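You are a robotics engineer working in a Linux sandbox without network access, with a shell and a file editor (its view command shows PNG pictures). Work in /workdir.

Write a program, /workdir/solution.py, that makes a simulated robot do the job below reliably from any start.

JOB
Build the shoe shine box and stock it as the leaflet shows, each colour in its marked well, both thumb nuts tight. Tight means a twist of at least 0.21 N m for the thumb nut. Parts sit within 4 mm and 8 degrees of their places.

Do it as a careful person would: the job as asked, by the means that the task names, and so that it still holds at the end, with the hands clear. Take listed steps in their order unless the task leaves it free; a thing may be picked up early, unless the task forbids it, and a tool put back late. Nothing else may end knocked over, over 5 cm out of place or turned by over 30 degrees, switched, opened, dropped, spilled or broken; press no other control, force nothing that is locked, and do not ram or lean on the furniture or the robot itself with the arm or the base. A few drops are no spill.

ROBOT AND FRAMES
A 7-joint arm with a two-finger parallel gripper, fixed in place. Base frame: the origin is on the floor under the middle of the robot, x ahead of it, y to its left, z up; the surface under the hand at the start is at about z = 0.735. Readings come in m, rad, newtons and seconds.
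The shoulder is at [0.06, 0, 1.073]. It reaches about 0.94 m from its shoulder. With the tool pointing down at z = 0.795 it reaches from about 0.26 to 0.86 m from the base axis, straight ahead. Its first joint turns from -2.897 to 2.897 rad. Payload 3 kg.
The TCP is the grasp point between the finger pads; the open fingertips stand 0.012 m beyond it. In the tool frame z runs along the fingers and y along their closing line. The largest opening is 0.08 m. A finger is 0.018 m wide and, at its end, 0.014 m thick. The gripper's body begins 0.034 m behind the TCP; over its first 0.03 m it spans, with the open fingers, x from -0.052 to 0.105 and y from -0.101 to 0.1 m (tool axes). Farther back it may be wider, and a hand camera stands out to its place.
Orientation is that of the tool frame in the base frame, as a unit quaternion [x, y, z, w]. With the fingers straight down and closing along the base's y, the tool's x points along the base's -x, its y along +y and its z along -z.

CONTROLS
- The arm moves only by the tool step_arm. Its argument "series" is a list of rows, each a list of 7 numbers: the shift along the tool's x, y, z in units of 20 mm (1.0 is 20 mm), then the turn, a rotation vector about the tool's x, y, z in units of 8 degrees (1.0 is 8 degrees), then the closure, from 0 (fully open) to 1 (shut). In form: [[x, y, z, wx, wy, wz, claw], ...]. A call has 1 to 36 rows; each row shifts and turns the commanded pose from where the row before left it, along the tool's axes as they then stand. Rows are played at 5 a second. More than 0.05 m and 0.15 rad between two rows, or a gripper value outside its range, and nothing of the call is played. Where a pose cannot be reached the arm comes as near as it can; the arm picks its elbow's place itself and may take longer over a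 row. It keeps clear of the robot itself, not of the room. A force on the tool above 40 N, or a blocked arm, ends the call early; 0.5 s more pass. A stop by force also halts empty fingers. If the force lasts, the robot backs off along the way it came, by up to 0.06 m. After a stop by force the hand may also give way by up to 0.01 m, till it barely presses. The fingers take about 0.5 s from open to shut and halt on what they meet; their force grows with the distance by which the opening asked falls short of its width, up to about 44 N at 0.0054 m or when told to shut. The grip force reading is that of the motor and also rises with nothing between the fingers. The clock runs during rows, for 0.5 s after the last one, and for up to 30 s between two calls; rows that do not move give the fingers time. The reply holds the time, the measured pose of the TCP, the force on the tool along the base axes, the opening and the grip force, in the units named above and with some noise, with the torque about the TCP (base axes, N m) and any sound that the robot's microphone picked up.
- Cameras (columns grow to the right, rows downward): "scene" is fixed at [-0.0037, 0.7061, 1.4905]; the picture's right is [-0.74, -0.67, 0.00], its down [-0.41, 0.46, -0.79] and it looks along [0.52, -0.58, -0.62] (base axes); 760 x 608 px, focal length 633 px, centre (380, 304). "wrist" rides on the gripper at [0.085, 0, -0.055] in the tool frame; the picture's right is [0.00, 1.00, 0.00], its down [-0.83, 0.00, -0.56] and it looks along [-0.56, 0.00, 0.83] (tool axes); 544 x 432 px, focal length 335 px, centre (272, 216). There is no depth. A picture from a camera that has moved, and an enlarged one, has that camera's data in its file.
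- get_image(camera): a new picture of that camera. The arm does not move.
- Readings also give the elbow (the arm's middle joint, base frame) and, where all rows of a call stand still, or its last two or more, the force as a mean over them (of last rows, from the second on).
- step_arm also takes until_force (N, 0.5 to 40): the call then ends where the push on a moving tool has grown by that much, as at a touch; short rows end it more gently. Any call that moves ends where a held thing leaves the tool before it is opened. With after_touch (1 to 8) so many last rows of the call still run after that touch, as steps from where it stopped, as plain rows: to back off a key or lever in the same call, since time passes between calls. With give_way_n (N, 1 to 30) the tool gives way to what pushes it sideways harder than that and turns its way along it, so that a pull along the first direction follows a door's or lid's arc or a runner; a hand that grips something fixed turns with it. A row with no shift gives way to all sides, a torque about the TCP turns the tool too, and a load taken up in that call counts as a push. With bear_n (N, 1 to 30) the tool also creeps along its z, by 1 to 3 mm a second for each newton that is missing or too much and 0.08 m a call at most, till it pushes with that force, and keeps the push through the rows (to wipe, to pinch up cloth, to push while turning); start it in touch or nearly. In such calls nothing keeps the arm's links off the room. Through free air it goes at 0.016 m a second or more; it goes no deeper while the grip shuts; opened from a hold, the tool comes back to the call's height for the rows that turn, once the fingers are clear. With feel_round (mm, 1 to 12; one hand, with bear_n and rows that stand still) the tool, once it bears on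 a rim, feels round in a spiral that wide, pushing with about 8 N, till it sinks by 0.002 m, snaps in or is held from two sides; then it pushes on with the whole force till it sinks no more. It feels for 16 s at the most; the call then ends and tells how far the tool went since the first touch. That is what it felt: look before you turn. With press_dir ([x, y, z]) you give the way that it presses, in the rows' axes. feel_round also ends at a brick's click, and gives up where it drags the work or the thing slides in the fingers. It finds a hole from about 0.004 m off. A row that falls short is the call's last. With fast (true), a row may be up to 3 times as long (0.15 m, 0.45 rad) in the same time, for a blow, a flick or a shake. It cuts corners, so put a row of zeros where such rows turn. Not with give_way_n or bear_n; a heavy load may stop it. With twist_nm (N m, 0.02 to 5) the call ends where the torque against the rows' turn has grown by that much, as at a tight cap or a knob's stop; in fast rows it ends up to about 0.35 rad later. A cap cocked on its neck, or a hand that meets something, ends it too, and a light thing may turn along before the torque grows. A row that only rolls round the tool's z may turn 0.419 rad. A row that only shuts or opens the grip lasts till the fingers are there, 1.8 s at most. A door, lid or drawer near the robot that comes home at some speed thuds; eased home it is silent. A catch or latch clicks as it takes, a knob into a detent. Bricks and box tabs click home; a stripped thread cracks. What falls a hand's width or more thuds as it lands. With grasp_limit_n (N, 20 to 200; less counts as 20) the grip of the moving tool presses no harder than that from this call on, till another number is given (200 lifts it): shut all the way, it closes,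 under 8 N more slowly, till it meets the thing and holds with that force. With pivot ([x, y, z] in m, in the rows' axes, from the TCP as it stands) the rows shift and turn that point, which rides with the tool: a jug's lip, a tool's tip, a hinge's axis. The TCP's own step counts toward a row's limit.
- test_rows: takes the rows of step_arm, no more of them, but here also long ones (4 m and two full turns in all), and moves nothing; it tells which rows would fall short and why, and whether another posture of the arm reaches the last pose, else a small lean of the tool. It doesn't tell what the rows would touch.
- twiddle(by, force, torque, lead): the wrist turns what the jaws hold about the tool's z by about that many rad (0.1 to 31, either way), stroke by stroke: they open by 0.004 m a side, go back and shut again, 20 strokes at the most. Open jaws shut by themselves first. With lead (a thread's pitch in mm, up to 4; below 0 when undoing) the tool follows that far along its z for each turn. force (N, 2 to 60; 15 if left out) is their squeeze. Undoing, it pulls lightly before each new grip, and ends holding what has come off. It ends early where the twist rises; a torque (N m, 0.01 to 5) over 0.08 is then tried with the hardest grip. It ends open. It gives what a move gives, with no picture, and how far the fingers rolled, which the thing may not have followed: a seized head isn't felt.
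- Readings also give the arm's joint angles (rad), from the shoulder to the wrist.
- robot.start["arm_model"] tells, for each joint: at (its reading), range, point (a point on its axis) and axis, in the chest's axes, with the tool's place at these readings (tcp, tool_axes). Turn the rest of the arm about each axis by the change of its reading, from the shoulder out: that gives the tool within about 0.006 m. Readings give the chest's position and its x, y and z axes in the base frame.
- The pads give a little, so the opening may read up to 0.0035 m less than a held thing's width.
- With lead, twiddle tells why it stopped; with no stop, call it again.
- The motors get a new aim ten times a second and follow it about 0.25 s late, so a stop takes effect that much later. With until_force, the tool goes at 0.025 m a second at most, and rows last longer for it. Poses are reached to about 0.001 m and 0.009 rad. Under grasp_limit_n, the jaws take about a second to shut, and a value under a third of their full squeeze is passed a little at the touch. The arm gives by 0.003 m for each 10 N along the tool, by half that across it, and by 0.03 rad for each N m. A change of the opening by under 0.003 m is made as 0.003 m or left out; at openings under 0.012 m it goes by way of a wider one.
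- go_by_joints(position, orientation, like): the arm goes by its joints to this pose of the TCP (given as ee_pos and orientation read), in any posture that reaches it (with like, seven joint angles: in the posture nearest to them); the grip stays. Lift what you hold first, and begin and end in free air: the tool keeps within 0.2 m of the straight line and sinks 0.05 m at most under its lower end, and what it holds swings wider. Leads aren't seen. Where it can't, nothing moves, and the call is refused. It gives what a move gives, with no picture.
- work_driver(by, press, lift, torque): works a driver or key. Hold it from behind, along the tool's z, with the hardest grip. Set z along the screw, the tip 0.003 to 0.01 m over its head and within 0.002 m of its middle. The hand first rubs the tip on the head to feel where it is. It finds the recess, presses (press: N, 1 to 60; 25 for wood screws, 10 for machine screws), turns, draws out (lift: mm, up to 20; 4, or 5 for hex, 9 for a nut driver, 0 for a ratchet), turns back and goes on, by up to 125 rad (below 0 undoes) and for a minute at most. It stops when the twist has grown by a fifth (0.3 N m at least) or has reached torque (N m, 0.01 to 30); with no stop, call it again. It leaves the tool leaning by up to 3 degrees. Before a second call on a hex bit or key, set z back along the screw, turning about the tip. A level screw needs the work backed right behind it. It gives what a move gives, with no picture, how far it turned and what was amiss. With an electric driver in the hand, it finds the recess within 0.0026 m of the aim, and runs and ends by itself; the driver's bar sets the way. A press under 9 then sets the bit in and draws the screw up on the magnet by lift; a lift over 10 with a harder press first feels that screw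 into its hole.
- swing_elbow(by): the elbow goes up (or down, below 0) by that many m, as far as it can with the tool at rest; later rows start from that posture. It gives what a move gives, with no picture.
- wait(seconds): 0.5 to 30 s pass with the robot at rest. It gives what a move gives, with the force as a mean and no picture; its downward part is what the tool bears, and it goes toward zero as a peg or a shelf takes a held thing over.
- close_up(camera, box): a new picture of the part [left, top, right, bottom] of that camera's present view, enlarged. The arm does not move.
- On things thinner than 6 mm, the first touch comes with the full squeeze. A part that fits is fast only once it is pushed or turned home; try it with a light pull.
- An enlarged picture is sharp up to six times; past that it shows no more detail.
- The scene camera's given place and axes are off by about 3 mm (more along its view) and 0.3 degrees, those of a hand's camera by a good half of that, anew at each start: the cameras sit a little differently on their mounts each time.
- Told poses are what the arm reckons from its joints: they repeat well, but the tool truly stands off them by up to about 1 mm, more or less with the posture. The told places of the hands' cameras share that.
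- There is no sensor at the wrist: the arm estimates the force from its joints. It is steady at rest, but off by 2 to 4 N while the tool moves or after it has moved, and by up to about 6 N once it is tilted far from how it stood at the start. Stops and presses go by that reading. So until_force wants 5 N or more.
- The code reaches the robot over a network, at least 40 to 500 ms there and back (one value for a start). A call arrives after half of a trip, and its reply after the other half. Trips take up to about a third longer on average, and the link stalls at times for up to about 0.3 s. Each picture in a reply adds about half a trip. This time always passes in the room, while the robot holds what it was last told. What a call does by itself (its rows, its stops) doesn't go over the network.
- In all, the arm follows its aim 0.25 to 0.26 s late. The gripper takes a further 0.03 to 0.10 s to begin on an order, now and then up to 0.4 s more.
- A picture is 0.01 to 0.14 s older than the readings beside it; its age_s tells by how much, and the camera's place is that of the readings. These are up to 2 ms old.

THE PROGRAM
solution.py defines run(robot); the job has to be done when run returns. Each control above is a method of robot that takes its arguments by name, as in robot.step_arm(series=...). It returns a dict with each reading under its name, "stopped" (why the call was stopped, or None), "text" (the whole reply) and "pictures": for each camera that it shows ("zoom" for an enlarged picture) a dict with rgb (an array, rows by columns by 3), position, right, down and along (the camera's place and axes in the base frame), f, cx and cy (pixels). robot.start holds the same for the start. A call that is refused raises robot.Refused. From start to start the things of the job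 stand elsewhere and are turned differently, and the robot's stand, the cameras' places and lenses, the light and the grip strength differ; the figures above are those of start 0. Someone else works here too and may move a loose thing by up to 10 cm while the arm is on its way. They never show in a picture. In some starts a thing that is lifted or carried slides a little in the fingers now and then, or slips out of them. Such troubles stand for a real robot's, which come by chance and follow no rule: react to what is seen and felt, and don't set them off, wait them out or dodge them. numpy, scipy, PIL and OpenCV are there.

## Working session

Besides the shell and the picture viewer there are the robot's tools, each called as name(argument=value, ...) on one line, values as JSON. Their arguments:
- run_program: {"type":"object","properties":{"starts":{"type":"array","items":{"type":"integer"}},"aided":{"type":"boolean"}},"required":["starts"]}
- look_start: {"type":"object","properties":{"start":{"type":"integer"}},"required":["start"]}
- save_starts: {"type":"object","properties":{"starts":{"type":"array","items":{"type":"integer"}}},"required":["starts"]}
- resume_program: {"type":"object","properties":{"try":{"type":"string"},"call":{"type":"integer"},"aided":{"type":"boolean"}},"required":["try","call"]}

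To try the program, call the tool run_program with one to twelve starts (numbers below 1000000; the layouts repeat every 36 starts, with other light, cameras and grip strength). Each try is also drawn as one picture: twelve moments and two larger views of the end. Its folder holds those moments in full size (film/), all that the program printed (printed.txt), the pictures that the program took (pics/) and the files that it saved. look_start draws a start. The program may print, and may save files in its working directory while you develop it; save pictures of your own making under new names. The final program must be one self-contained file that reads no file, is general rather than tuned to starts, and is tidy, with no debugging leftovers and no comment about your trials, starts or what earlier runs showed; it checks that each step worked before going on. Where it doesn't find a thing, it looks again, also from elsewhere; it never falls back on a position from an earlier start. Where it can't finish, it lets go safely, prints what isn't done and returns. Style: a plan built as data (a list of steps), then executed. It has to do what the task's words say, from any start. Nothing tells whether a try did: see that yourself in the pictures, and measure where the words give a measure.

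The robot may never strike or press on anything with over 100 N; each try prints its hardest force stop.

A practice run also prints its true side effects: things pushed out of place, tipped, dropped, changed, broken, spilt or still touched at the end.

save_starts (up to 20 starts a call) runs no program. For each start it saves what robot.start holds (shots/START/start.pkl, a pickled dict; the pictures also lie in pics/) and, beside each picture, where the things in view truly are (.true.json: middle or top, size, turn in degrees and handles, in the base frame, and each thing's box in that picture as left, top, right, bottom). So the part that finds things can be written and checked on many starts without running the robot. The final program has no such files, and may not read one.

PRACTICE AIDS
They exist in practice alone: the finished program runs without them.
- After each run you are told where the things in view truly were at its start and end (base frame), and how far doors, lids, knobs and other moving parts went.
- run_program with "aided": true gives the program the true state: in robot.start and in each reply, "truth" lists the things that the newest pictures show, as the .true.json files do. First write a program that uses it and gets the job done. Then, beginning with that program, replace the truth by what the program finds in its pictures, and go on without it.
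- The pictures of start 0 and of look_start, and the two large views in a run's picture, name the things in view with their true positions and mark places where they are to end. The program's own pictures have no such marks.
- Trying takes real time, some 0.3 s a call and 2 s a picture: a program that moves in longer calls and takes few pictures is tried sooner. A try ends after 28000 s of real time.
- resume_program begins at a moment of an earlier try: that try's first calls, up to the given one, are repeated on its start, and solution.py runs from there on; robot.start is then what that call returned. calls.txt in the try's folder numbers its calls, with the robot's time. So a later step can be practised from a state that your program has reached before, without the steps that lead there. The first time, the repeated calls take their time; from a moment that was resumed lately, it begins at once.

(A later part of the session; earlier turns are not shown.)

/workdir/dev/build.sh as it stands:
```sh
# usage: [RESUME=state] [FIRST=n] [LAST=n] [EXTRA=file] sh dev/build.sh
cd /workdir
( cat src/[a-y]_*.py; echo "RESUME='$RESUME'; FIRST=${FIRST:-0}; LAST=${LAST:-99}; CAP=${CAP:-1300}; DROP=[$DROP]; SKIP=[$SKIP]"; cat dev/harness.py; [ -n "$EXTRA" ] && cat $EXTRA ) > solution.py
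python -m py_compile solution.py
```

resume_program(try="062_start160", call=74)

```text
start 160: the program ran to its end; ended at 371 s after 122 calls; force stops 0; side effects: none; picture: runs/067_start160/film.png
truly, at the start (base frame, m): shine box base middle [0.413, 0.423, 0.818], turned -56.0 degrees; green end panel middle [0.07, 0.699, 0.805], turned 46.0 degrees; red side panel middle [0.239, 0.645, 0.769], turned 46.0 degrees; green end panel middle [0.181, 0.812, 0.805], turned 46.0 degrees; red side panel middle [0.271, 0.614, 0.769], turned 46.0 degrees; yellow divider middle [0.21, 0.673, 0.769], turned 46.0 degrees; foot rest middle [0.167, 0.715, 0.762], turned 46.0 degrees; black polish tin middle [0.813, 0.177, 0.751], turned 118.0 degrees; black dauber middle [0.66, 0.174, 0.787], turned -5.0 degrees; brown polish tin middle [0.523, 0.209, 0.753], turned -34.0 degrees; brown dauber middle [0.608, 0.013, 0.779], turned -48.0 degrees; cream polish tin middle [0.688, 0.412, 0.752], turned 158.0 degrees; cream dauber middle [0.602, 0.147, 0.787], turned 117.0 degrees; blue bottle middle [0.732, 0.307, 0.789], turned -140.0 degrees; white bottle middle [0.776, 0.227, 0.789], turned -155.0 degrees; thumb nut middle [0.666, 0.318, 0.751], turned -61.0 degrees
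truly, at the end (base frame, m): shine box base middle [0.413, 0.423, 0.818], turned -56.0 degrees; green end panel middle [0.07, 0.699, 0.805], turned 46.0 degrees; red side panel middle [0.239, 0.645, 0.769], turned 46.0 degrees; green end panel middle [0.181, 0.812, 0.805], turned 46.0 degrees; red side panel middle [0.271, 0.614, 0.769], turned 46.0 degrees; yellow divider middle [0.21, 0.673, 0.769], turned 46.0 degrees; foot rest middle [0.167, 0.715, 0.762], turned 46.0 degrees; black polish tin middle [0.813, 0.177, 0.751], turned 118.0 degrees; black dauber middle [0.66, 0.174, 0.787], turned -5.0 degrees; brown polish tin middle [0.523, 0.209, 0.753], turned -34.0 degrees; brown dauber middle [0.608, 0.013, 0.779], turned -48.0 degrees; cream polish tin middle [0.462, 0.35, 0.773], turned -126.0 degrees; cream dauber middle [0.602, 0.147, 0.787], turned 117.0 degrees; blue bottle middle [0.732, 0.307, 0.789], turned -140.0 degrees; white bottle middle [0.776, 0.227, 0.789], turned -155.0 degrees; thumb nut middle [0.666, 0.318, 0.751], turned -61.0 degrees
left [] calls 196 cpu 61
```

resume_program(try="062_start161", call=138)

```text
start 161: the program ran to its end; ended at 775 s after 271 calls; force stops 0; side effects: none; picture: runs/068_start161/film.png
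truly, at the start (base frame, m): shine box base middle [0.47, 0.252, 0.818], turned -50.0 degrees; green end panel middle [0.089, 0.485, 0.805], turned 50.0 degrees; red side panel middle [0.26, 0.443, 0.769], turned 50.0 degrees; green end panel middle [0.191, 0.605, 0.805], turned 50.0 degrees; red side panel middle [0.295, 0.414, 0.769], turned 50.0 degrees; yellow divider middle [0.23, 0.469, 0.769], turned 50.0 degrees; foot rest middle [0.184, 0.507, 0.762], turned 50.0 degrees; black polish tin middle [0.487, -0.01, 0.75], turned 16.0 degrees; black dauber middle [0.681, 0.036, 0.787], turned 39.0 degrees; brown polish tin middle [0.755, -0.096, 0.753], turned 58.0 degrees; brown dauber middle [0.553, 0.026, 0.787], turned -122.0 degrees; cream polish tin middle [0.772, 0.096, 0.753], turned 145.0 degrees; cream dauber middle [0.851, 0.028, 0.787], turned -174.0 degrees; blue bottle middle [0.623, 0.076, 0.789], turned -168.0 degrees; white bottle middle [0.631, -0.047, 0.789], turned -20.0 degrees; thumb nut middle [0.819, -0.025, 0.751], turned 80.0 degrees
truly, at the end (base frame, m): shine box base middle [0.47, 0.252, 0.818], turned -50.0 degrees; green end panel middle [0.089, 0.485, 0.805], turned 50.0 degrees; red side panel middle [0.26, 0.443, 0.769], turned 50.0 degrees; green end panel middle [0.191, 0.605, 0.805], turned 50.0 degrees; foot rest middle [0.184, 0.507, 0.762], turned 50.0 degrees; black polish tin middle [0.466, 0.2, 0.773], turned 159.0 degrees; black dauber middle [0.639, -0.087, 0.787], turned 39.0 degrees; brown polish tin middle [0.521, 0.246, 0.773], turned 128.0 degrees; brown dauber middle [0.668, -0.011, 0.787], turned -120.0 degrees; cream polish tin middle [0.526, 0.185, 0.773], turned 156.0 degrees; cream dauber middle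 [0.851, 0.028, 0.787], turned -174.0 degrees; blue bottle middle [0.751, -0.054, 0.789], turned 177.0 degrees; white bottle middle [0.717, -0.091, 0.789], turned -20.0 degrees; thumb nut middle [0.819, -0.025, 0.751], turned 80.0 degrees; thumb nut middle [0.672, -0.145, 0.751], turned 145.0 degrees; polish board middle [0.702, 0.026, 0.747], turned -43.0 degrees
left [] calls 409 cpu 120
```

```bash
cd /workdir; rm -rf /tmp/src_068; cp -r src /tmp/src_068; CAP=1600 sh dev/build.sh; cat /tmp/fl.py; df -h /workdir | tail -1; du -sh runs
```

```text
import sys,re,glob
for d in sorted(glob.glob('/workdir/runs/%s'%sys.argv[1])):
    print('==',d.split('/')[-1]); last=[]; n=0
    for l in open(d+'/log.txt'):
        if l.startswith('!!') and 'lost' not in l and 'make room' not in l and 'Not done' not in l:
            k=re.sub(r'#\d+ ','',l[3:]).strip(); k=re.sub(r'^[a-z ,]+: ','',k)[:70]
            if last and last[-1][1]==k: last[-1][2]+=1
            else: last.append([l.split()[1],k,1])
    print(' | '.join('%s %s%s'%(a,b,' x%d'%c if c>1 else '') for a,b,c in last))
/dev/vda        252G   18G   64G  22% /
16G	runs
```

run_program(starts=[178,179,180,181,182,183,184,185,186,187,188,189])

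```text
start 178: the program ran to its end; ended at 1504 s after 794 calls; force stops 0; side effects: none; picture: runs/069_start178/film.png
truly, at the start (base frame, m): shine box base middle [0.399, 0.407, 0.818], turned -35.0 degrees; green end panel middle [0.019, 0.643, 0.805], turned 42.0 degrees; red side panel middle [0.184, 0.578, 0.769], turned 42.0 degrees; green end panel middle [0.137, 0.749, 0.805], turned 42.0 degrees; red side panel middle [0.214, 0.545, 0.769], turned 42.0 degrees; yellow divider middle [0.157, 0.608, 0.769], turned 42.0 degrees; foot rest middle [0.117, 0.653, 0.762], turned 42.0 degrees; black polish tin middle [0.785, 0.218, 0.753], turned 153.0 degrees; black dauber middle [0.658, 0.113, 0.787], turned 53.0 degrees; brown polish tin middle [0.463, 0.151, 0.753], turned -18.0 degrees; brown dauber middle [0.632, 0.187, 0.787], turned 71.0 degrees; cream polish tin middle [0.514, 0.08, 0.753], turned 82.0 degrees; cream dauber middle [0.761, 0.158, 0.787], turned -58.0 degrees; blue bottle middle [0.669, 0.346, 0.789], turned -72.0 degrees; white bottle middle [0.694, 0.006, 0.75], turned -128.0 degrees; thumb nut middle [0.55, 0.238, 0.751], turned -67.0 degrees
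truly, at the end (base frame, m): shine box base middle [0.398, 0.406, 0.818], turned -35.0 degrees; green end panel middle [0.279, 0.488, 0.811], turned 55.0 degrees; red side panel middle [0.439, 0.466, 0.775], turned 145.0 degrees; green end panel middle [0.517, 0.323, 0.811], turned -125.0 degrees; red side panel middle [0.357, 0.347, 0.775], turned -35.0 degrees; yellow divider middle [0.399, 0.407, 0.775], turned 55.0 degrees; foot rest middle [0.398, 0.407, 0.883], turned -35.0 degrees; black polish tin middle [0.409, 0.355, 0.773], turned 163.0 degrees; black dauber middle [0.342, 0.393, 0.793], turned 128.0 degrees; brown polish tin middle [0.449, 0.414, 0.773], turned 22.0 degrees; brown dauber middle [0.367, 0.428, 0.793], turned -159.0 degrees; cream polish tin middle [0.47, 0.357, 0.773], turned 168.0 degrees; cream dauber middle [0.391, 0.463, 0.793], turned -48.0 degrees; blue bottle middle [0.306, 0.428, 0.795], turned -136.0 degrees; white bottle middle [0.345, 0.485, 0.795], turned 6.0 degrees; thumb nut middle [0.297, 0.475, 0.894], turned -156.0 degrees
left [] calls 794 cpu 128

start 179: the program ran to its end; ended at 1737 s after 791 calls; force stops 0; side effects: none; picture: runs/069_start179/film.png
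truly, at the start (base frame, m): shine box base middle [0.494, 0.39, 0.818], turned -44.0 degrees; green end panel middle [0.115, 0.609, 0.805], turned 45.0 degrees; red side panel middle [0.283, 0.555, 0.769], turned 45.0 degrees; green end panel middle [0.226, 0.722, 0.805], turned 45.0 degrees; red side panel middle [0.315, 0.523, 0.769], turned 45.0 degrees; yellow divider middle [0.254, 0.583, 0.769], turned 45.0 degrees; foot rest middle [0.212, 0.625, 0.762], turned 45.0 degrees; black polish tin middle [0.729, 0.058, 0.753], turned 55.0 degrees; black dauber middle [0.628, 0.198, 0.787], turned -100.0 degrees; brown polish tin middle [0.524, 0.114, 0.745], turned 112.0 degrees; brown dauber middle [0.827, 0.008, 0.748], turned 48.0 degrees; cream polish tin middle [0.669, 0.087, 0.753], turned -137.0 degrees; cream dauber middle [0.708, 0.28, 0.787], turned -117.0 degrees; blue bottle middle [0.744, 0.321, 0.789], turned 156.0 degrees; white bottle middle [0.749, 0.15, 0.789], turned 88.0 degrees; thumb nut middle [0.92, 0.154, 0.751], turned 9.0 degrees
truly, at the end (base frame, m): shine box base middle [0.494, 0.389, 0.818], turned -44.0 degrees; green end panel middle [0.39, 0.49, 0.811], turned 46.0 degrees; red side panel middle [0.443, 0.338, 0.775], turned -44.0 degrees; green end panel middle [0.598, 0.287, 0.811], turned -134.0 degrees; red side panel middle [0.545, 0.441, 0.775], turned 136.0 degrees; yellow divider middle [0.494, 0.389, 0.775], turned 46.0 degrees; foot rest middle [0.495, 0.389, 0.883], turned -44.0 degrees; black polish tin middle [0.497, 0.337, 0.773], turned 57.0 degrees; black dauber middle [0.437, 0.385, 0.793], turned -24.0 degrees; brown polish tin middle [0.546, 0.388, 0.773], turned 158.0 degrees; brown dauber middle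 [0.468, 0.415, 0.793], turned 165.0 degrees; cream polish tin middle [0.557, 0.326, 0.773], turned -46.0 degrees; cream dauber middle [0.497, 0.446, 0.793], turned -131.0 degrees; blue bottle middle [0.408, 0.426, 0.795], turned 3.0 degrees; white bottle middle [0.455, 0.475, 0.795], turned 89.0 degrees; thumb nut middle [0.581, 0.304, 0.894], turned 140.0 degrees
left [] calls 791 cpu 137

start 180: the program ran to its end; ended at 1535 s after 810 calls; force stops 0; side effects: none; picture: runs/069_start180/film.png
truly, at the start (base frame, m): shine box base middle [0.553, 0.07, 0.818], turned -81.0 degrees; green end panel middle [0.473, 0.499, 0.805], turned 0.0 degrees; red side panel middle [0.553, 0.342, 0.769], turned 0.0 degrees; green end panel middle [0.631, 0.5, 0.805], turned 0.0 degrees; red side panel middle [0.553, 0.297, 0.769], turned 0.0 degrees; yellow divider middle [0.552, 0.382, 0.769], turned 0.0 degrees; foot rest middle [0.552, 0.442, 0.762], turned 0.0 degrees; black polish tin middle [0.481, -0.368, 0.753], turned 7.0 degrees; black dauber middle [0.359, -0.284, 0.787], turned 125.0 degrees; brown polish tin middle [0.438, -0.172, 0.753], turned -136.0 degrees; brown dauber middle [0.622, -0.374, 0.787], turned -113.0 degrees; cream polish tin middle [0.588, -0.143, 0.753], turned -94.0 degrees; cream dauber middle [0.683, -0.379, 0.779], turned 68.0 degrees; blue bottle middle [0.616, -0.269, 0.789], turned -69.0 degrees; white bottle middle [0.372, -0.155, 0.789], turned -127.0 degrees; thumb nut middle [0.681, -0.296, 0.744], turned 151.0 degrees
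truly, at the end (base frame, m): shine box base middle [0.551, 0.073, 0.818], turned -81.0 degrees; green end panel middle [0.527, 0.216, 0.811], turned 9.0 degrees; green end panel middle [0.573, -0.07, 0.811], turned -171.0 degrees; red side panel middle [0.48, 0.061, 0.775], turned -81.0 degrees; yellow divider middle [0.551, 0.073, 0.775], turned 10.0 degrees; foot rest middle [0.55, 0.072, 0.883], turned -81.0 degrees; black polish tin middle [0.522, 0.03, 0.773], turned 62.0 degrees; black dauber middle [0.503, 0.104, 0.793], turned -151.0 degrees; brown polish tin middle [0.592, 0.041, 0.773], turned -127.0 degrees; brown dauber middle [0.545, 0.11, 0.793], turned 17.0 degrees; cream polish tin middle [0.565, -0.013, 0.773], turned 81.0 degrees; blue bottle middle [0.504, 0.154, 0.795], turned -120.0 degrees; white bottle middle [0.571, 0.165, 0.795], turned -73.0 degrees; thumb nut middle [0.571, -0.047, 0.894], turned 60.0 degrees; thumb nut middle [0.531, 0.193, 0.894], turned 107.0 degrees
left [] calls 810 cpu 133

start 181: the program ran to its end; ended at 1580 s after 861 calls; force stops 0; side effects: none; picture: runs/069_start181/film.png
truly, at the start (base frame, m): shine box base middle [0.366, 0.459, 0.818], turned -40.0 degrees; green end panel middle [0.049, 0.746, 0.805], turned 43.0 degrees; red side panel middle [0.215, 0.685, 0.769], turned 43.0 degrees; green end panel middle [0.164, 0.854, 0.805], turned 43.0 degrees; red side panel middle [0.245, 0.652, 0.769], turned 43.0 degrees; yellow divider middle [0.187, 0.714, 0.769], turned 43.0 degrees; foot rest middle [0.146, 0.758, 0.762], turned 43.0 degrees; black polish tin middle [0.579, 0.084, 0.753], turned 29.0 degrees; black dauber middle [0.713, 0.146, 0.779], turned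 -135.0 degrees; brown polish tin middle [0.529, 0.206, 0.753], turned 140.0 degrees; brown dauber middle [0.537, 0.33, 0.787], turned -168.0 degrees; cream polish tin middle [0.431, 0.183, 0.75], turned 46.0 degrees; cream dauber middle [0.785, 0.171, 0.746], turned -135.0 degrees; blue bottle middle [0.658, 0.197, 0.789], turned 62.0 degrees; white bottle middle [0.727, 0.439, 0.75], turned -47.0 degrees; thumb nut middle [0.571, 0.27, 0.751], turned -68.0 degrees
truly, at the end (base frame, m): shine box base middle [0.366, 0.458, 0.818], turned -40.0 degrees; green end panel middle [0.476, 0.364, 0.811], turned -130.0 degrees; red side panel middle [0.319, 0.403, 0.775], turned -40.0 degrees; green end panel middle [0.255, 0.55, 0.811], turned -130.0 degrees; red side panel middle [0.412, 0.514, 0.775], turned 140.0 degrees; yellow divider middle [0.366, 0.458, 0.775], turned 50.0 degrees; foot rest middle [0.366, 0.459, 0.883], turned -40.0 degrees; black polish tin middle [0.372, 0.406, 0.773], turned 50.0 degrees; black dauber middle [0.309, 0.45, 0.793], turned -71.0 degrees; brown polish tin middle [0.418, 0.462, 0.773], turned 175.0 degrees; brown dauber middle [0.337, 0.483, 0.793], turned -43.0 degrees; cream polish tin middle [0.433, 0.402, 0.773], turned 123.0 degrees; cream dauber middle [0.364, 0.514, 0.793], turned 110.0 degrees; blue bottle middle [0.277, 0.488, 0.795], turned 7.0 degrees; white bottle middle [0.321, 0.541, 0.795], turned 74.0 degrees; thumb nut middle [0.459, 0.379, 0.894], turned -149.0 degrees
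left [] calls 861 cpu 140

start 182: the program ran to its end; ended at 1430 s after 796 calls; force stops 0; side effects: none; picture: runs/069_start182/film.png
truly, at the start (base frame, m): shine box base middle [0.507, 0.344, 0.818], turned -45.0 degrees; green end panel middle [0.134, 0.621, 0.805], turned 48.0 degrees; red side panel middle [0.304, 0.572, 0.769], turned 48.0 degrees; green end panel middle [0.241, 0.737, 0.805], turned 48.0 degrees; red side panel middle [0.373, 0.511, 0.761], turned -133.0 degrees; yellow divider middle [0.275, 0.6, 0.769], turned 48.0 degrees; foot rest middle [0.231, 0.64, 0.762], turned 48.0 degrees; black polish tin middle [0.851, 0.073, 0.752], turned 33.0 degrees; black dauber middle [0.757, 0.221, 0.787], turned 27.0 degrees; brown polish tin middle [0.801, 0.26, 0.753], turned 179.0 degrees; brown dauber middle [0.631, 0.193, 0.787], turned -145.0 degrees; cream polish tin middle [0.623, 0.042, 0.753], turned 65.0 degrees; cream dauber middle [0.869, 0.132, 0.787], turned 123.0 degrees; blue bottle middle [0.705, 0.109, 0.789], turned -21.0 degrees; white bottle middle [0.727, -0.017, 0.789], turned 83.0 degrees; thumb nut middle [0.772, 0.118, 0.751], turned 67.0 degrees
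truly, at the end (base frame, m): shine box base middle [0.505, 0.344, 0.818], turned -45.0 degrees; green end panel middle [0.608, 0.241, 0.811], turned 45.0 degrees; red side panel middle [0.454, 0.293, 0.775], turned -45.0 degrees; green end panel middle [0.404, 0.447, 0.811], turned 45.0 degrees; red side panel middle [0.556, 0.395, 0.775], turned 135.0 degrees; yellow divider middle [0.506, 0.345, 0.775], turned 45.0 degrees; foot rest middle [0.505, 0.344, 0.883], turned -45.0 degrees; black polish tin middle [0.507, 0.292, 0.773], turned 62.0 degrees; black dauber middle [0.449, 0.341, 0.793], turned 87.0 degrees; brown polish tin middle [0.558, 0.341, 0.773], turned -136.0 degrees; brown dauber middle [0.479, 0.371, 0.793], turned 5.0 degrees; cream polish tin middle [0.567, 0.281, 0.773], turned 151.0 degrees; blue bottle middle [0.419, 0.382, 0.795], turned -81.0 degrees; white bottle middle [0.467, 0.431, 0.795], turned 98.0 degrees; thumb nut middle [0.591, 0.257, 0.894], turned -31.0 degrees; thumb nut middle [0.419, 0.43, 0.894], turned 14.0 degrees
left [] calls 796 cpu 125

start 183: the program ran to its end; ended at 1579 s after 796 calls; force stops 0; side effects: none; picture: runs/069_start183/film.png
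truly, at the start (base frame, m): shine box base middle [0.509, 0.385, 0.818], turned -42.0 degrees; green end panel middle [0.153, 0.633, 0.805], turned 43.0 degrees; red side panel middle [0.318, 0.57, 0.769], turned 43.0 degrees; green end panel middle [0.27, 0.74, 0.805], turned 43.0 degrees; red side panel middle [0.349, 0.537, 0.769], turned 43.0 degrees; yellow divider middle [0.291, 0.6, 0.769], turned 43.0 degrees; foot rest middle [0.251, 0.644, 0.762], turned 43.0 degrees; black polish tin middle [0.798, 0.052, 0.753], turned 132.0 degrees; black dauber middle [0.732, 0.286, 0.787], turned 88.0 degrees; brown polish tin middle [0.592, 0.063, 0.753], turned 73.0 degrees; brown dauber middle [0.863, 0.087, 0.779], turned 66.0 degrees; cream polish tin middle [0.682, 0.079, 0.753], turned -165.0 degrees; cream dauber middle [0.87, 0.144, 0.787], turned -164.0 degrees; blue bottle middle [0.568, 0.153, 0.789], turned 102.0 degrees; white bottle middle [0.825, 0.194, 0.789], turned -55.0 degrees; thumb nut middle [0.665, 0.232, 0.751], turned -143.0 degrees
truly, at the end (base frame, m): shine box base middle [0.51, 0.384, 0.818], turned -42.0 degrees; green end panel middle [0.401, 0.48, 0.811], turned 48.0 degrees; red side panel middle [0.461, 0.33, 0.775], turned -42.0 degrees; green end panel middle [0.618, 0.287, 0.811], turned -132.0 degrees; red side panel middle [0.557, 0.438, 0.775], turned 138.0 degrees; yellow divider middle [0.509, 0.383, 0.775], turned 48.0 degrees; foot rest middle [0.51, 0.383, 0.883], turned -42.0 degrees; black polish tin middle [0.514, 0.332, 0.773], turned 135.0 degrees; black dauber middle [0.453, 0.377, 0.793], turned 137.0 degrees; brown polish tin middle [0.562, 0.386, 0.773], turned 155.0 degrees; brown dauber middle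 [0.482, 0.409, 0.793], turned 160.0 degrees; cream polish tin middle [0.575, 0.325, 0.773], turned -76.0 degrees; blue bottle middle [0.422, 0.416, 0.795], turned 41.0 degrees; white bottle middle [0.467, 0.468, 0.795], turned -159.0 degrees; thumb nut middle [0.601, 0.302, 0.894], turned 35.0 degrees; thumb nut middle [0.418, 0.465, 0.894], turned 127.0 degrees
left [] calls 796 cpu 131

start 184: the program ran to its end; ended at 1732 s after 807 calls; force stops 0; side effects: none; picture: runs/069_start184/film.png
truly, at the start (base frame, m): shine box base middle [0.501, 0.527, 0.818], turned -49.0 degrees; green end panel middle [0.116, 0.736, 0.805], turned 47.0 degrees; red side panel middle [0.285, 0.686, 0.769], turned 47.0 degrees; green end panel middle [0.223, 0.851, 0.805], turned 47.0 degrees; red side panel middle [0.318, 0.655, 0.769], turned 47.0 degrees; yellow divider middle [0.256, 0.713, 0.769], turned 47.0 degrees; foot rest middle [0.212, 0.754, 0.762], turned 47.0 degrees; black polish tin middle [0.628, 0.296, 0.753], turned 94.0 degrees; black dauber middle [0.647, 0.233, 0.787], turned -102.0 degrees; brown polish tin middle [0.539, 0.171, 0.753], turned 97.0 degrees; brown dauber middle [0.71, 0.455, 0.779], turned -168.0 degrees; cream polish tin middle [0.61, 0.131, 0.753], turned -50.0 degrees; cream dauber middle [0.794, 0.286, 0.787], turned -21.0 degrees; blue bottle middle [0.772, 0.35, 0.789], turned -38.0 degrees; white bottle middle [0.533, 0.289, 0.75], turned -140.0 degrees; thumb nut middle [0.897, 0.263, 0.743], turned -6.0 degrees
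truly, at the end (base frame, m): shine box base middle [0.5, 0.527, 0.818], turned -49.0 degrees; green end panel middle [0.404, 0.636, 0.811], turned 41.0 degrees; red side panel middle [0.445, 0.479, 0.775], turned -49.0 degrees; green end panel middle [0.595, 0.417, 0.811], turned 41.0 degrees; red side panel middle [0.554, 0.574, 0.775], turned 131.0 degrees; yellow divider middle [0.5, 0.526, 0.775], turned 41.0 degrees; foot rest middle [0.499, 0.527, 0.883], turned -49.0 degrees; black polish tin middle [0.498, 0.475, 0.773], turned 150.0 degrees; black dauber middle [0.444, 0.528, 0.793], turned -46.0 degrees; brown polish tin middle [0.551, 0.522, 0.773], turned 131.0 degrees; brown dauber middle [0.475, 0.555, 0.793], turned -82.0 degrees; cream polish tin middle [0.558, 0.461, 0.773], turned 21.0 degrees; blue bottle middle [0.416, 0.571, 0.795], turned -26.0 degrees; white bottle middle [0.467, 0.615, 0.795], turned 165.0 degrees; thumb nut middle [0.58, 0.435, 0.894], turned 70.0 degrees; thumb nut middle [0.419, 0.618, 0.894], turned 47.0 degrees
left [] calls 807 cpu 146

start 185: the program ran to its end; ended at 1511 s after 778 calls; force stops 0; side effects: none; picture: runs/069_start185/film.png
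truly, at the start (base frame, m): shine box base middle [0.391, 0.341, 0.818], turned -53.0 degrees; green end panel middle [0.03, 0.579, 0.805], turned 45.0 degrees; red side panel middle [0.198, 0.523, 0.769], turned 45.0 degrees; green end panel middle [0.142, 0.691, 0.805], turned 45.0 degrees; red side panel middle [0.23, 0.491, 0.769], turned 45.0 degrees; yellow divider middle [0.17, 0.552, 0.769], turned 45.0 degrees; foot rest middle [0.127, 0.594, 0.762], turned 45.0 degrees; black polish tin middle [0.696, 0.007, 0.753], turned 1.0 degrees; black dauber middle [0.636, -0.072, 0.779], turned 81.0 degrees; brown polish tin middle [0.601, 0.045, 0.753], turned 45.0 degrees; brown dauber middle [0.759, 0.199, 0.779], turned 31.0 degrees; cream polish tin middle [0.583, -0.035, 0.753], turned 124.0 degrees; cream dauber middle [0.751, 0.045, 0.779], turned -169.0 degrees; blue bottle middle [0.578, 0.105, 0.789], turned 112.0 degrees; white bottle middle [0.745, 0.112, 0.789], turned -78.0 degrees; thumb nut middle [0.596, 0.228, 0.751], turned -105.0 degrees
truly, at the end (base frame, m): shine box base middle [0.39, 0.341, 0.818], turned -53.0 degrees; green end panel middle [0.476, 0.224, 0.811], turned 37.0 degrees; red side panel middle [0.333, 0.298, 0.775], turned -54.0 degrees; green end panel middle [0.304, 0.458, 0.811], turned 37.0 degrees; red side panel middle [0.448, 0.384, 0.775], turned 127.0 degrees; yellow divider middle [0.39, 0.341, 0.775], turned 37.0 degrees; foot rest middle [0.39, 0.342, 0.883], turned -54.0 degrees; black polish tin middle [0.384, 0.29, 0.773], turned -52.0 degrees; black dauber middle [0.333, 0.346, 0.793], turned 148.0 degrees; brown polish tin middle [0.442, 0.332, 0.773], turned 127.0 degrees; brown dauber middle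 [0.367, 0.372, 0.793], turned 143.0 degrees; cream polish tin middle [0.443, 0.271, 0.773], turned 103.0 degrees; cream dauber middle [0.401, 0.396, 0.793], turned -163.0 degrees; blue bottle middle [0.311, 0.392, 0.795], turned 134.0 degrees; white bottle middle [0.366, 0.432, 0.795], turned -86.0 degrees; thumb nut middle [0.318, 0.439, 0.894], turned 0.0 degrees
left [] calls 778 cpu 120

start 186: the program ran to its end; ended at 1702 s after 850 calls; force stops 0; side effects: none; picture: runs/069_start186/film.png
truly, at the start (base frame, m): shine box base middle [0.422, 0.37, 0.818], turned -43.0 degrees; green end panel middle [0.047, 0.6, 0.805], turned 47.0 degrees; red side panel middle [0.216, 0.549, 0.769], turned 47.0 degrees; green end panel middle [0.155, 0.715, 0.805], turned 47.0 degrees; red side panel middle [0.249, 0.518, 0.769], turned 47.0 degrees; yellow divider middle [0.187, 0.577, 0.769], turned 47.0 degrees; foot rest middle [0.143, 0.618, 0.762], turned 47.0 degrees; black polish tin middle [0.607, 0.038, 0.753], turned 56.0 degrees; black dauber middle [0.683, -0.03, 0.779], turned 173.0 degrees; brown polish tin middle [0.484, 0.14, 0.753], turned -145.0 degrees; brown dauber middle [0.656, 0.314, 0.787], turned 8.0 degrees; cream polish tin middle [0.536, 0.188, 0.753], turned -109.0 degrees; cream dauber middle [0.8, 0.234, 0.779], turned -5.0 degrees; blue bottle middle [0.727, 0.26, 0.789], turned 133.0 degrees; white bottle middle [0.877, 0.217, 0.75], turned 137.0 degrees; thumb nut middle [0.677, 0.119, 0.751], turned -51.0 degrees
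truly, at the end (base frame, m): shine box base middle [0.422, 0.369, 0.818], turned -43.0 degrees; green end panel middle [0.316, 0.468, 0.811], turned 46.0 degrees; red side panel middle [0.371, 0.317, 0.775], turned -43.0 degrees; green end panel middle [0.527, 0.269, 0.811], turned -133.0 degrees; red side panel middle [0.471, 0.422, 0.775], turned 136.0 degrees; yellow divider middle [0.421, 0.369, 0.775], turned 46.0 degrees; foot rest middle [0.422, 0.369, 0.883], turned -43.0 degrees; black polish tin middle [0.425, 0.317, 0.773], turned 88.0 degrees; black dauber middle [0.365, 0.365, 0.793], turned -110.0 degrees; brown polish tin middle [0.474, 0.368, 0.773], turned -99.0 degrees; brown dauber middle [0.395, 0.396, 0.793], turned 115.0 degrees; cream polish tin middle [0.485, 0.309, 0.773], turned -2.0 degrees; cream dauber middle [0.423, 0.426, 0.793], turned -19.0 degrees; blue bottle middle [0.335, 0.405, 0.795], turned 75.0 degrees; white bottle middle [0.381, 0.455, 0.795], turned -146.0 degrees; thumb nut middle [0.51, 0.285, 0.894], turned -132.0 degrees
left [] calls 850 cpu 145

start 187: the program ran to its end; ended at 1429 s after 761 calls; force stops 0; side effects: none; picture: runs/069_start187/film.png
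truly, at the start (base frame, m): shine box base middle [0.492, 0.359, 0.818], turned -32.0 degrees; green end panel middle [0.13, 0.627, 0.805], turned 41.0 degrees; red side panel middle [0.294, 0.56, 0.769], turned 41.0 degrees; green end panel middle [0.249, 0.731, 0.805], turned 41.0 degrees; red side panel middle [0.324, 0.526, 0.769], turned 41.0 degrees; yellow divider middle [0.268, 0.59, 0.769], turned 41.0 degrees; foot rest middle [0.228, 0.635, 0.762], turned 41.0 degrees; black polish tin middle [0.781, 0.007, 0.752], turned 172.0 degrees; black dauber middle [0.677, 0.196, 0.787], turned 143.0 degrees; brown polish tin middle [0.684, -0.045, 0.753], turned 66.0 degrees; brown dauber middle [0.902, 0.171, 0.787], turned 26.0 degrees; cream polish tin middle [0.619, 0.034, 0.753], turned -176.0 degrees; cream dauber middle [0.572, 0.091, 0.787], turned -120.0 degrees; blue bottle middle [0.718, 0.274, 0.789], turned -179.0 degrees; white bottle middle [0.811, 0.206, 0.789], turned -9.0 degrees; thumb nut middle [0.858, 0.119, 0.751], turned -29.0 degrees
truly, at the end (base frame, m): shine box base middle [0.491, 0.358, 0.818], turned -32.0 degrees; green end panel middle [0.368, 0.435, 0.811], turned 58.0 degrees; red side panel middle [0.528, 0.42, 0.775], turned 148.0 degrees; green end panel middle [0.613, 0.28, 0.811], turned -122.0 degrees; red side panel middle [0.452, 0.298, 0.775], turned -32.0 degrees; yellow divider middle [0.49, 0.358, 0.775], turned 58.0 degrees; foot rest middle [0.49, 0.359, 0.883], turned -32.0 degrees; black polish tin middle [0.503, 0.307, 0.773], turned -114.0 degrees; black dauber middle [0.436, 0.342, 0.793], turned -145.0 degrees; brown polish tin middle [0.541, 0.369, 0.773], turned 139.0 degrees; brown dauber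 middle [0.459, 0.379, 0.793], turned -141.0 degrees; cream polish tin middle [0.565, 0.312, 0.773], turned -73.0 degrees; blue bottle middle [0.398, 0.376, 0.795], turned 118.0 degrees; white bottle middle [0.435, 0.434, 0.795], turned -101.0 degrees; thumb nut middle [0.594, 0.293, 0.894], turned -58.0 degrees; thumb nut middle [0.387, 0.423, 0.894], turned -63.0 degrees
left [] calls 761 cpu 122

start 188: the program ran to its end; ended at 1399 s after 759 calls; force stops 0; side effects: none; picture: runs/069_start188/film.png
truly, at the start (base frame, m): shine box base middle [0.365, 0.465, 0.818], turned -45.0 degrees; green end panel middle [0.031, 0.714, 0.805], turned 44.0 degrees; red side panel middle [0.198, 0.656, 0.769], turned 44.0 degrees; green end panel middle [0.144, 0.824, 0.805], turned 44.0 degrees; red side panel middle [0.229, 0.623, 0.769], turned 44.0 degrees; yellow divider middle [0.17, 0.684, 0.769], turned 44.0 degrees; foot rest middle [0.128, 0.727, 0.762], turned 44.0 degrees; black polish tin middle [0.627, 0.06, 0.751], turned 158.0 degrees; black dauber middle [0.81, 0.261, 0.787], turned 100.0 degrees; brown polish tin middle [0.513, 0.153, 0.753], turned 174.0 degrees; brown dauber middle [0.752, 0.212, 0.787], turned -15.0 degrees; cream polish tin middle [0.565, 0.23, 0.753], turned 136.0 degrees; cream dauber middle [0.525, 0.34, 0.779], turned -101.0 degrees; blue bottle middle [0.481, 0.263, 0.789], turned -172.0 degrees; white bottle middle [0.742, 0.342, 0.789], turned 79.0 degrees; thumb nut middle [0.583, 0.401, 0.744], turned -45.0 degrees
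truly, at the end (base frame, m): shine box base middle [0.365, 0.465, 0.818], turned -45.0 degrees; green end panel middle [0.467, 0.362, 0.811], turned 45.0 degrees; red side panel middle [0.313, 0.414, 0.775], turned -45.0 degrees; green end panel middle [0.261, 0.567, 0.811], turned -135.0 degrees; red side panel middle [0.415, 0.516, 0.775], turned 135.0 degrees; yellow divider middle [0.364, 0.465, 0.775], turned 45.0 degrees; foot rest middle [0.364, 0.465, 0.883], turned -45.0 degrees; black polish tin middle [0.366, 0.412, 0.773], turned -113.0 degrees; black dauber middle [0.308, 0.462, 0.793], turned 175.0 degrees; brown polish tin middle [0.416, 0.464, 0.773], turned -169.0 degrees; brown dauber middle [0.338, 0.492, 0.793], turned 105.0 degrees; cream polish tin middle [0.427, 0.403, 0.773], turned -74.0 degrees; cream dauber middle [0.368, 0.521, 0.793], turned -102.0 degrees; blue bottle middle [0.279, 0.504, 0.795], turned -157.0 degrees; white bottle middle [0.327, 0.551, 0.795], turned 60.0 degrees; thumb nut middle [0.279, 0.551, 0.894], turned 29.0 degrees
left [] calls 759 cpu 122

start 189: the program ran to its end; ended at 1613 s after 834 calls; force stops 0; side effects: none; picture: runs/069_start189/film.png
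truly, at the start (base frame, m): shine box base middle [0.448, 0.391, 0.818], turned -54.0 degrees; green end panel middle [0.112, 0.674, 0.805], turned 41.0 degrees; red side panel middle [0.275, 0.606, 0.769], turned 41.0 degrees; green end panel middle [0.232, 0.778, 0.805], turned 41.0 degrees; red side panel middle [0.304, 0.572, 0.769], turned 41.0 degrees; yellow divider middle [0.249, 0.637, 0.769], turned 41.0 degrees; foot rest middle [0.21, 0.682, 0.762], turned 41.0 degrees; black polish tin middle [0.66, -0.012, 0.753], turned -82.0 degrees; black dauber middle [0.874, 0.232, 0.779], turned -168.0 degrees; brown polish tin middle [0.552, 0.148, 0.753], turned -45.0 degrees; brown dauber middle [0.782, 0.201, 0.787], turned 50.0 degrees; cream polish tin middle [0.591, 0.233, 0.753], turned -131.0 degrees; cream dauber middle [0.579, 0.039, 0.779], turned 140.0 degrees; blue bottle middle [0.712, 0.327, 0.789], turned -48.0 degrees; white bottle middle [0.853, 0.17, 0.789], turned 37.0 degrees; thumb nut middle [0.602, 0.105, 0.751], turned 127.0 degrees
truly, at the end (base frame, m): shine box base middle [0.448, 0.391, 0.818], turned -54.0 degrees; green end panel middle [0.534, 0.274, 0.811], turned 36.0 degrees; red side panel middle [0.507, 0.434, 0.775], turned 126.0 degrees; green end panel middle [0.363, 0.508, 0.811], turned -144.0 degrees; red side panel middle [0.39, 0.35, 0.775], turned -54.0 degrees; yellow divider middle [0.448, 0.392, 0.775], turned 36.0 degrees; foot rest middle [0.449, 0.392, 0.883], turned -54.0 degrees; black polish tin middle [0.442, 0.34, 0.773], turned -61.0 degrees; black dauber middle [0.392, 0.397, 0.793], turned -117.0 degrees; brown polish tin middle [0.5, 0.381, 0.773], turned 19.0 degrees; brown dauber middle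 [0.427, 0.422, 0.793], turned 160.0 degrees; cream polish tin middle [0.5, 0.32, 0.773], turned 11.0 degrees; cream dauber middle [0.461, 0.447, 0.793], turned 146.0 degrees; blue bottle middle [0.369, 0.443, 0.795], turned -43.0 degrees; white bottle middle [0.425, 0.483, 0.795], turned 148.0 degrees; thumb nut middle [0.377, 0.49, 0.894], turned 158.0 degrees
left [] calls 834 cpu 128
```

```bash
cd /workdir; python /tmp/fl.py '069_*'; grep -h "withstands" runs/069_start17[89]/log.txt runs/069_start180/log.txt | head -20; grep -n "base " runs/069_start180/log.txt | awk '{print}' | cut -c1-120 | head -60
```

```text
== 069_start178
#355 the red side panel has left the fingers | #794 The box is built and stocked, and both nuts are tight.
== 069_start179
#237 set down brown dauber | #791 The box is built and stocked, and both nuts are tight.
== 069_start180
#126 the black tin is not where it was | #810 The box is built and stocked, and both nuts are tight.
== 069_start181
#167 set down white bottle | #320 set down cream dauber | #332 it could not be put in as it was held | #861 The box is built and stocked, and both nuts are tight.
== 069_start182
#62 the cream tin has left the fingers | #796 The box is built and stocked, and both nuts are tight.
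== 069_start183
#441 the yellow divider has left the fingers | #796 The box is built and stocked, and both nuts are tight.
== 069_start184
#170 set down white bottle | #807 The box is built and stocked, and both nuts are tight.
== 069_start185
#343 the red side panel has left the fingers | #778 The box is built and stocked, and both nuts are tight.
== 069_start186
#163 set aside cream dauber | #179 set down cream dauber | #208 set down white bottle | #850 The box is built and stocked, and both nuts are tight.
== 069_start187
#761 The box is built and stocked, and both nuts are tight.
== 069_start188
#759 The box is built and stocked, and both nuts are tight.
== 069_start189
#68 the cream tin has left the fingers | #587 the black foot rest has left the fingers | #834 The box is built and stocked, and both nuts are tight.
   #703 withstands True gap 28.3
   #774 withstands True gap 27.9
   #789 withstands True gap 28.3
   #685 withstands True gap 28.1
   #762 withstands True gap 27.8
   #786 withstands True gap 27.8
   #688 withstands True gap 28.1
   #770 withstands False gap 28.9
   #788 withstands True gap 28.1
   #805 withstands True gap 28.1
1:STEP 0  finding the base and the parts call 0 cpu 3
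22:   #72 base True q0.70 [-0.2 -0.0 0.2 | 0.03 0.03 -0.03]
24:   #74 base True q0.61 [0.1 -0.1 -0.2 | 0.02 0.08 -0.01]
26:   #82 base True q0.70 [-0.3 0.2 -0.2 | 0.06 -0.03 0.03]
45:   #104 base True q0.77 [0.0 -0.2 -0.0 | -0.00 -0.04 -0.01]
47:   #106 base True q0.71 [0.2 -0.0 0.2 | -0.03 -0.05 0.01]
49:   #114 base True q0.76 [-0.1 0.1 -0.3 | 0.04 0.03 -0.01]
63:   #136 base True q0.73 [0.2 0.0 0.2 | -0.03 -0.00 -0.00]
83:   #175 base True q0.67 [-0.1 0.1 -0.1 | -0.01 -0.02 0.04]
85:   #177 base True q0.63 [-0.1 0.4 0.0 | 0.03 -0.11 -0.07]
87:   #185 base True q0.66 [0.3 -0.3 -0.3 | -0.01 0.09 0.05]
106:   #207 base True q0.72 [-0.1 -0.1 0.4 | -0.02 0.05 0.01]
108:   #209 base True q0.78 [-0.0 -0.1 0.1 | -0.02 -0.12 -0.03]
110:   #218 base True q0.74 [-0.1 -0.2 -0.1 | 0.04 0.04 0.02]
129:   #240 base True q0.70 [-0.1 0.1 0.2 | 0.03 0.07 -0.07]
131:   #242 base True q0.69 [0.5 0.1 -0.6 | -0.09 0.02 0.04]
133:   #251 base True q0.67 [-0.2 0.0 0.6 | -0.05 -0.01 0.06]
152:   #273 base True q0.70 [0.0 -0.1 -0.2 | 0.10 0.03 -0.05]
154:   #275 base True q0.69 [0.1 -0.5 -0.4 | -0.06 0.11 -0.02]
157:   #284 base True q0.70 [0.0 0.4 0.3 | 0.05 -0.00 0.04]
181:   #312 base True q0.68 [-0.3 0.1 0.2 | -0.02 -0.09 0.01]
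183:   #314 base True q0.75 [-0.1 -0.0 0.1 | -0.18 -0.05 -0.04]
186:   #323 base True q0.72 [-0.0 -0.1 -0.4 | 0.05 -0.01 0.03]
205:   #345 base True q0.68 [0.2 0.1 0.2 | 0.07 -0.03 -0.03]
207:   #347 base True q0.61 [0.1 0.0 0.1 | 0.11 0.01 0.01]
210:   #356 base True q0.66 [-0.1 -0.2 -0.1 | -0.04 0.02 -0.03]
219:   #368 base True q0.67 [0.2 0.1 -0.0 | -0.06 0.00 0.06]
244:   #392 base True q0.72 [-0.2 -0.1 -0.1 | 0.00 0.05 -0.05]
246:   #394 base True q0.76 [0.2 0.1 0.2 | 0.02 0.04 -0.08]
250:   #406 base True q0.70 [-0.7 -0.2 -1.2 | -0.04 0.13 0.07]
274:   #437 base True q0.75 [0.7 0.9 0.6 | -0.00 -0.07 0.13]
276:   #439 base True q0.76 [0.1 -0.1 0.5 | -0.03 -0.02 0.07]
280:   #448 base True q0.74 [-1.1 0.4 -0.2 | 0.03 0.04 -0.14]
299:   #470 base True q0.72 [-0.1 -0.2 -0.1 | 0.04 -0.13 -0.06]
301:   #472 base True q0.71 [-0.1 0.0 0.2 | 0.02 -0.06 -0.03]
305:   #484 base True q0.73 [-0.1 -0.1 -0.2 | 0.01 -0.13 -0.05]
329:   #512 base True q0.73 [-0.0 0.0 0.3 | -0.00 -0.02 0.08]
331:   #514 base True q0.72 [0.0 0.0 0.0 | -0.00 0.01 -0.10]
335:   #526 base True q0.68 [0.0 0.2 -0.3 | 0.06 0.06 0.02]
354:   #548 base True q0.70 [0.6 -0.4 0.4 | 0.02 -0.00 0.10]
356:   #550 base True q0.68 [-0.7 0.1 0.2 | -0.01 0.04 -0.01]
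360:   #570 base True q0.71 [0.3 -0.2 -0.2 | 0.01 -0.01 -0.03]
364:   #576 base True q0.70 [-0.2 0.3 -0.2 | -0.13 0.01 0.01]
394:   #598 base False q0.00 [0.0 0.0 0.0 | 0.00 0.00 0.00]
396:   #600 base True q0.64 [0.3 0.1 -0.4 | -0.01 0.02 0.01]
398:   #603 base False q0.00 [0.0 0.0 0.0 | 0.00 0.00 0.00]
405:   #614 base True q0.67 [-0.5 -0.5 0.5 | -0.02 0.03 0.01]
424:   #636 base True q0.69 [0.3 -0.7 -0.7 | 0.01 0.01 -0.18]
426:   #638 base True q0.71 [0.1 0.3 0.3 | 0.02 0.01 0.04]
428:   #646 base True q0.71 [0.2 0.3 -0.2 | 0.01 0.01 -0.06]
432:   #652 base True q0.69 [-0.1 -0.2 0.1 | 0.00 0.01 -0.01]
435:   #657 base True q0.70 [-0.5 -0.4 -0.2 | 0.03 0.01 0.21]
438:   #662 base True q0.71 [0.3 0.1 0.2 | 0.02 0.01 -0.09]
441:   #667 base True q0.71 [-0.7 -0.5 0.2 | 0.04 0.02 0.21]
459:   #715 base True q0.62 [-0.6 0.3 0.1 | -0.06 -0.00 0.13]
461:   #717 base True q0.66 [-0.0 0.1 -0.3 | -0.03 0.00 0.10]
463:   #725 base True q0.65 [-0.4 -0.6 0.2 | 0.01 -0.01 -0.15]
467:   #731 base True q0.64 [-0.1 -0.1 0.2 | -0.02 -0.05 -0.13]
470:   #736 base True q0.66 [0.0 0.0 -0.0 | -0.00 -0.05 -0.01]
473:   #741 base True q0.66 [0.1 0.3 0.1 | 0.00 -0.02 0.06]
```

```bash
cd /workdir; ls; ls *.png *.jpg /tmp/*leaf* 2>/dev/null | head -20; ls runs | head -20; sed -n 1,127p src/a_head.py
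```

```text
__pycache__
dev
pics
runs
shots
solution.py
src
start0
003_start0
004_start0
005_start13
006_start0
007_start0
008_start0
009_start0
010_start1
010_start13
011_start10
011_start11
011_start12
011_start15
011_start21
011_start25
011_start26
011_start29
011_start30
011_start33
011_start7
"""Builds and stocks the shoe shine box in the order of its leaflet.

Every thing is a known shape whose pose is fitted to the hand camera's pictures. Grasps are chosen by sampling
and checked for reach and clearance; a part is aligned by eye just above its place and then set down by touch.
Lengths are in metres, angles in radians, poses are 4 x 4 matrices in the base frame.
"""
import itertools
from collections import Counter, namedtuple
from dataclasses import dataclass, field

import cv2
import numpy as np
from scipy.optimize import linear_sum_assignment
from scipy.spatial import ConvexHull
from scipy.spatial.transform import Rotation

MM = 0.001
DEG = np.pi / 180
TABLE = 0.735
OPEN = 0.08
X, Y, Z = np.eye(3)


class Trouble(Exception):
    """A step did not go as meant; it may be tried again."""


# ---------------------------------------------------------------------------------------------- geometry

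def unit(v):
    return v / np.maximum(np.linalg.norm(v, axis=-1, keepdims=True), 1e-12)


def turn(vector):
    """Rotation matrices of rotation vectors."""
    vector = np.asarray(vector, float)
    return Rotation.from_rotvec(vector.reshape(-1, 3)).as_matrix().reshape(vector.shape[:-1] + (3, 3))


def turn_vector(R):
    return Rotation.from_matrix(R.reshape(-1, 3, 3)).as_rotvec().reshape(R.shape[:-2] + (3,))


def pose(p=(0, 0, 0), R=np.eye(3)):
    p, R = np.asarray(p, float), np.asarray(R, float)
    T = np.zeros(np.broadcast_shapes(p.shape[:-1], R.shape[:-2]) + (4, 4))
    T[..., :3, :3], T[..., :3, 3], T[..., 3, 3] = R, p, 1
    return T


def spin(angle, axis=Z):
    return pose(R=turn(np.multiply.outer(angle, axis)))


def flat(x, y, yaw, z=TABLE):
    return pose(np.stack(np.broadcast_arrays(x, y, z), -1)) @ spin(yaw)


def inverse(T):
    R = np.swapaxes(T[..., :3, :3], -1, -2)
    return pose(-(R @ T[..., :3, 3:])[..., 0], R)


def carry(T, points):
    """Points (n, 3) of a frame, expressed in the frame's parent."""
    return points @ np.swapaxes(T[..., :3, :3], -1, -2) + T[..., None, :3, 3]


def place(T, point):
    return T[..., :3, :3] @ np.asarray(point, float) + T[..., :3, 3]


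def shifted(T, by):
    return pose(by) @ T


def nudged(T, step):
    """The pose moved by a shift and a rotation vector, both in its own axes."""
    return T @ pose(step[..., :3], turn(step[..., 3:]))


def between(A, B, share):
    share = np.asarray(share, float)[..., None]
    return pose(A[:3, 3] + share * (B[:3, 3] - A[:3, 3]), A[:3, :3] @ turn(share * turn_vector(A[:3, :3].T @ B[:3, :3])))


def gap_between(A, B):
    """Distance and angle from one pose to another."""
    return np.linalg.norm(A[:3, 3] - B[:3, 3]), np.linalg.norm(turn_vector(A[:3, :3].T @ B[:3, :3]))


def steps_between(A, B, stride):
    """Poses from A on to B, at most stride and 0.12 rad apart."""
    distance, angle = gap_between(A, B)
    count = int(np.ceil(max(distance / stride, angle / 0.12, 1)))
    return between(A, B, np.arange(1, count + 1) / count)


def heading(v):
    return np.arctan2(v[..., 1], v[..., 0])


def level(angle):
    return np.stack([np.cos(angle), np.sin(angle), np.zeros_like(angle)], -1)


def angle_between(a, b):
    return np.arccos(np.clip((unit(a) * unit(b)).sum(-1), -1, 1))


def tip_onto(a, b):
    """The smallest rotation that takes direction a to direction b."""
    return turn(unit(np.cross(a, b) + 1e-9 * Y) * angle_between(a, b)[..., None])


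def grid(*axes):
    return [a.ravel() for a in np.meshgrid(*axes, indexing="ij")]


def around(count):
    return np.arange(count) * 2 * np.pi / count


def tool_axes(yaw, lean=0.0):
    """Fingers down, the camera looking towards yaw, the fingertips swung that way by lean."""
    return turn(np.multiply.outer(yaw, Z)) @ turn(np.multiply.outer(np.pi - lean, Y))
```

```bash
cd /workdir; ls pics | head -20; ls pics | wc -l; ls runs/003_start0 runs/003_start0/pics runs/004_start0/pics | head -80; ls /tmp/*.jpg /tmp/*.png 2>/dev/null | head -30
```

```text
0
runs/003_start0:
calls.txt
film
film.png
pics
printed.txt
solution.py

runs/003_start0/pics:
000_scene.json
000_scene.png
000_wrist.json
000_wrist.png
001_zoom.json
001_zoom.png
002_zoom.json
002_zoom.png
003_zoom.json
003_zoom.png
004_zoom.json
004_zoom.png
005_zoom.json
005_zoom.png
006_zoom.json
006_zoom.png
007_zoom.json
007_zoom.png
008_zoom.json
008_zoom.png
009_zoom.json
009_zoom.png
010_zoom.json
010_zoom.png
011_zoom.json
011_zoom.png
012_zoom.json
012_zoom.png
013_zoom.json
013_zoom.png
014_zoom.json
014_zoom.png
015_zoom.json
015_zoom.png
016_zoom.json
016_zoom.png
017_zoom.json
017_zoom.png

runs/004_start0/pics:
000_scene.json
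000_scene.png
000_wrist.json
000_wrist.png
003_wrist.json
003_wrist.png
004_zoom.json
004_zoom.png
005_zoom.json
005_zoom.png
006_zoom.json
006_zoom.png
007_zoom.json
007_zoom.png
008_zoom.json
008_zoom.png
009_zoom.json
009_zoom.png
011_zoom.json
011_zoom.png
012_zoom.json
012_zoom.png
013_zoom.json
013_zoom.png
/tmp/a.jpg
/tmp/b.jpg
/tmp/m0.jpg
/tmp/m1.jpg
/tmp/m2.jpg
/tmp/m3.jpg
```

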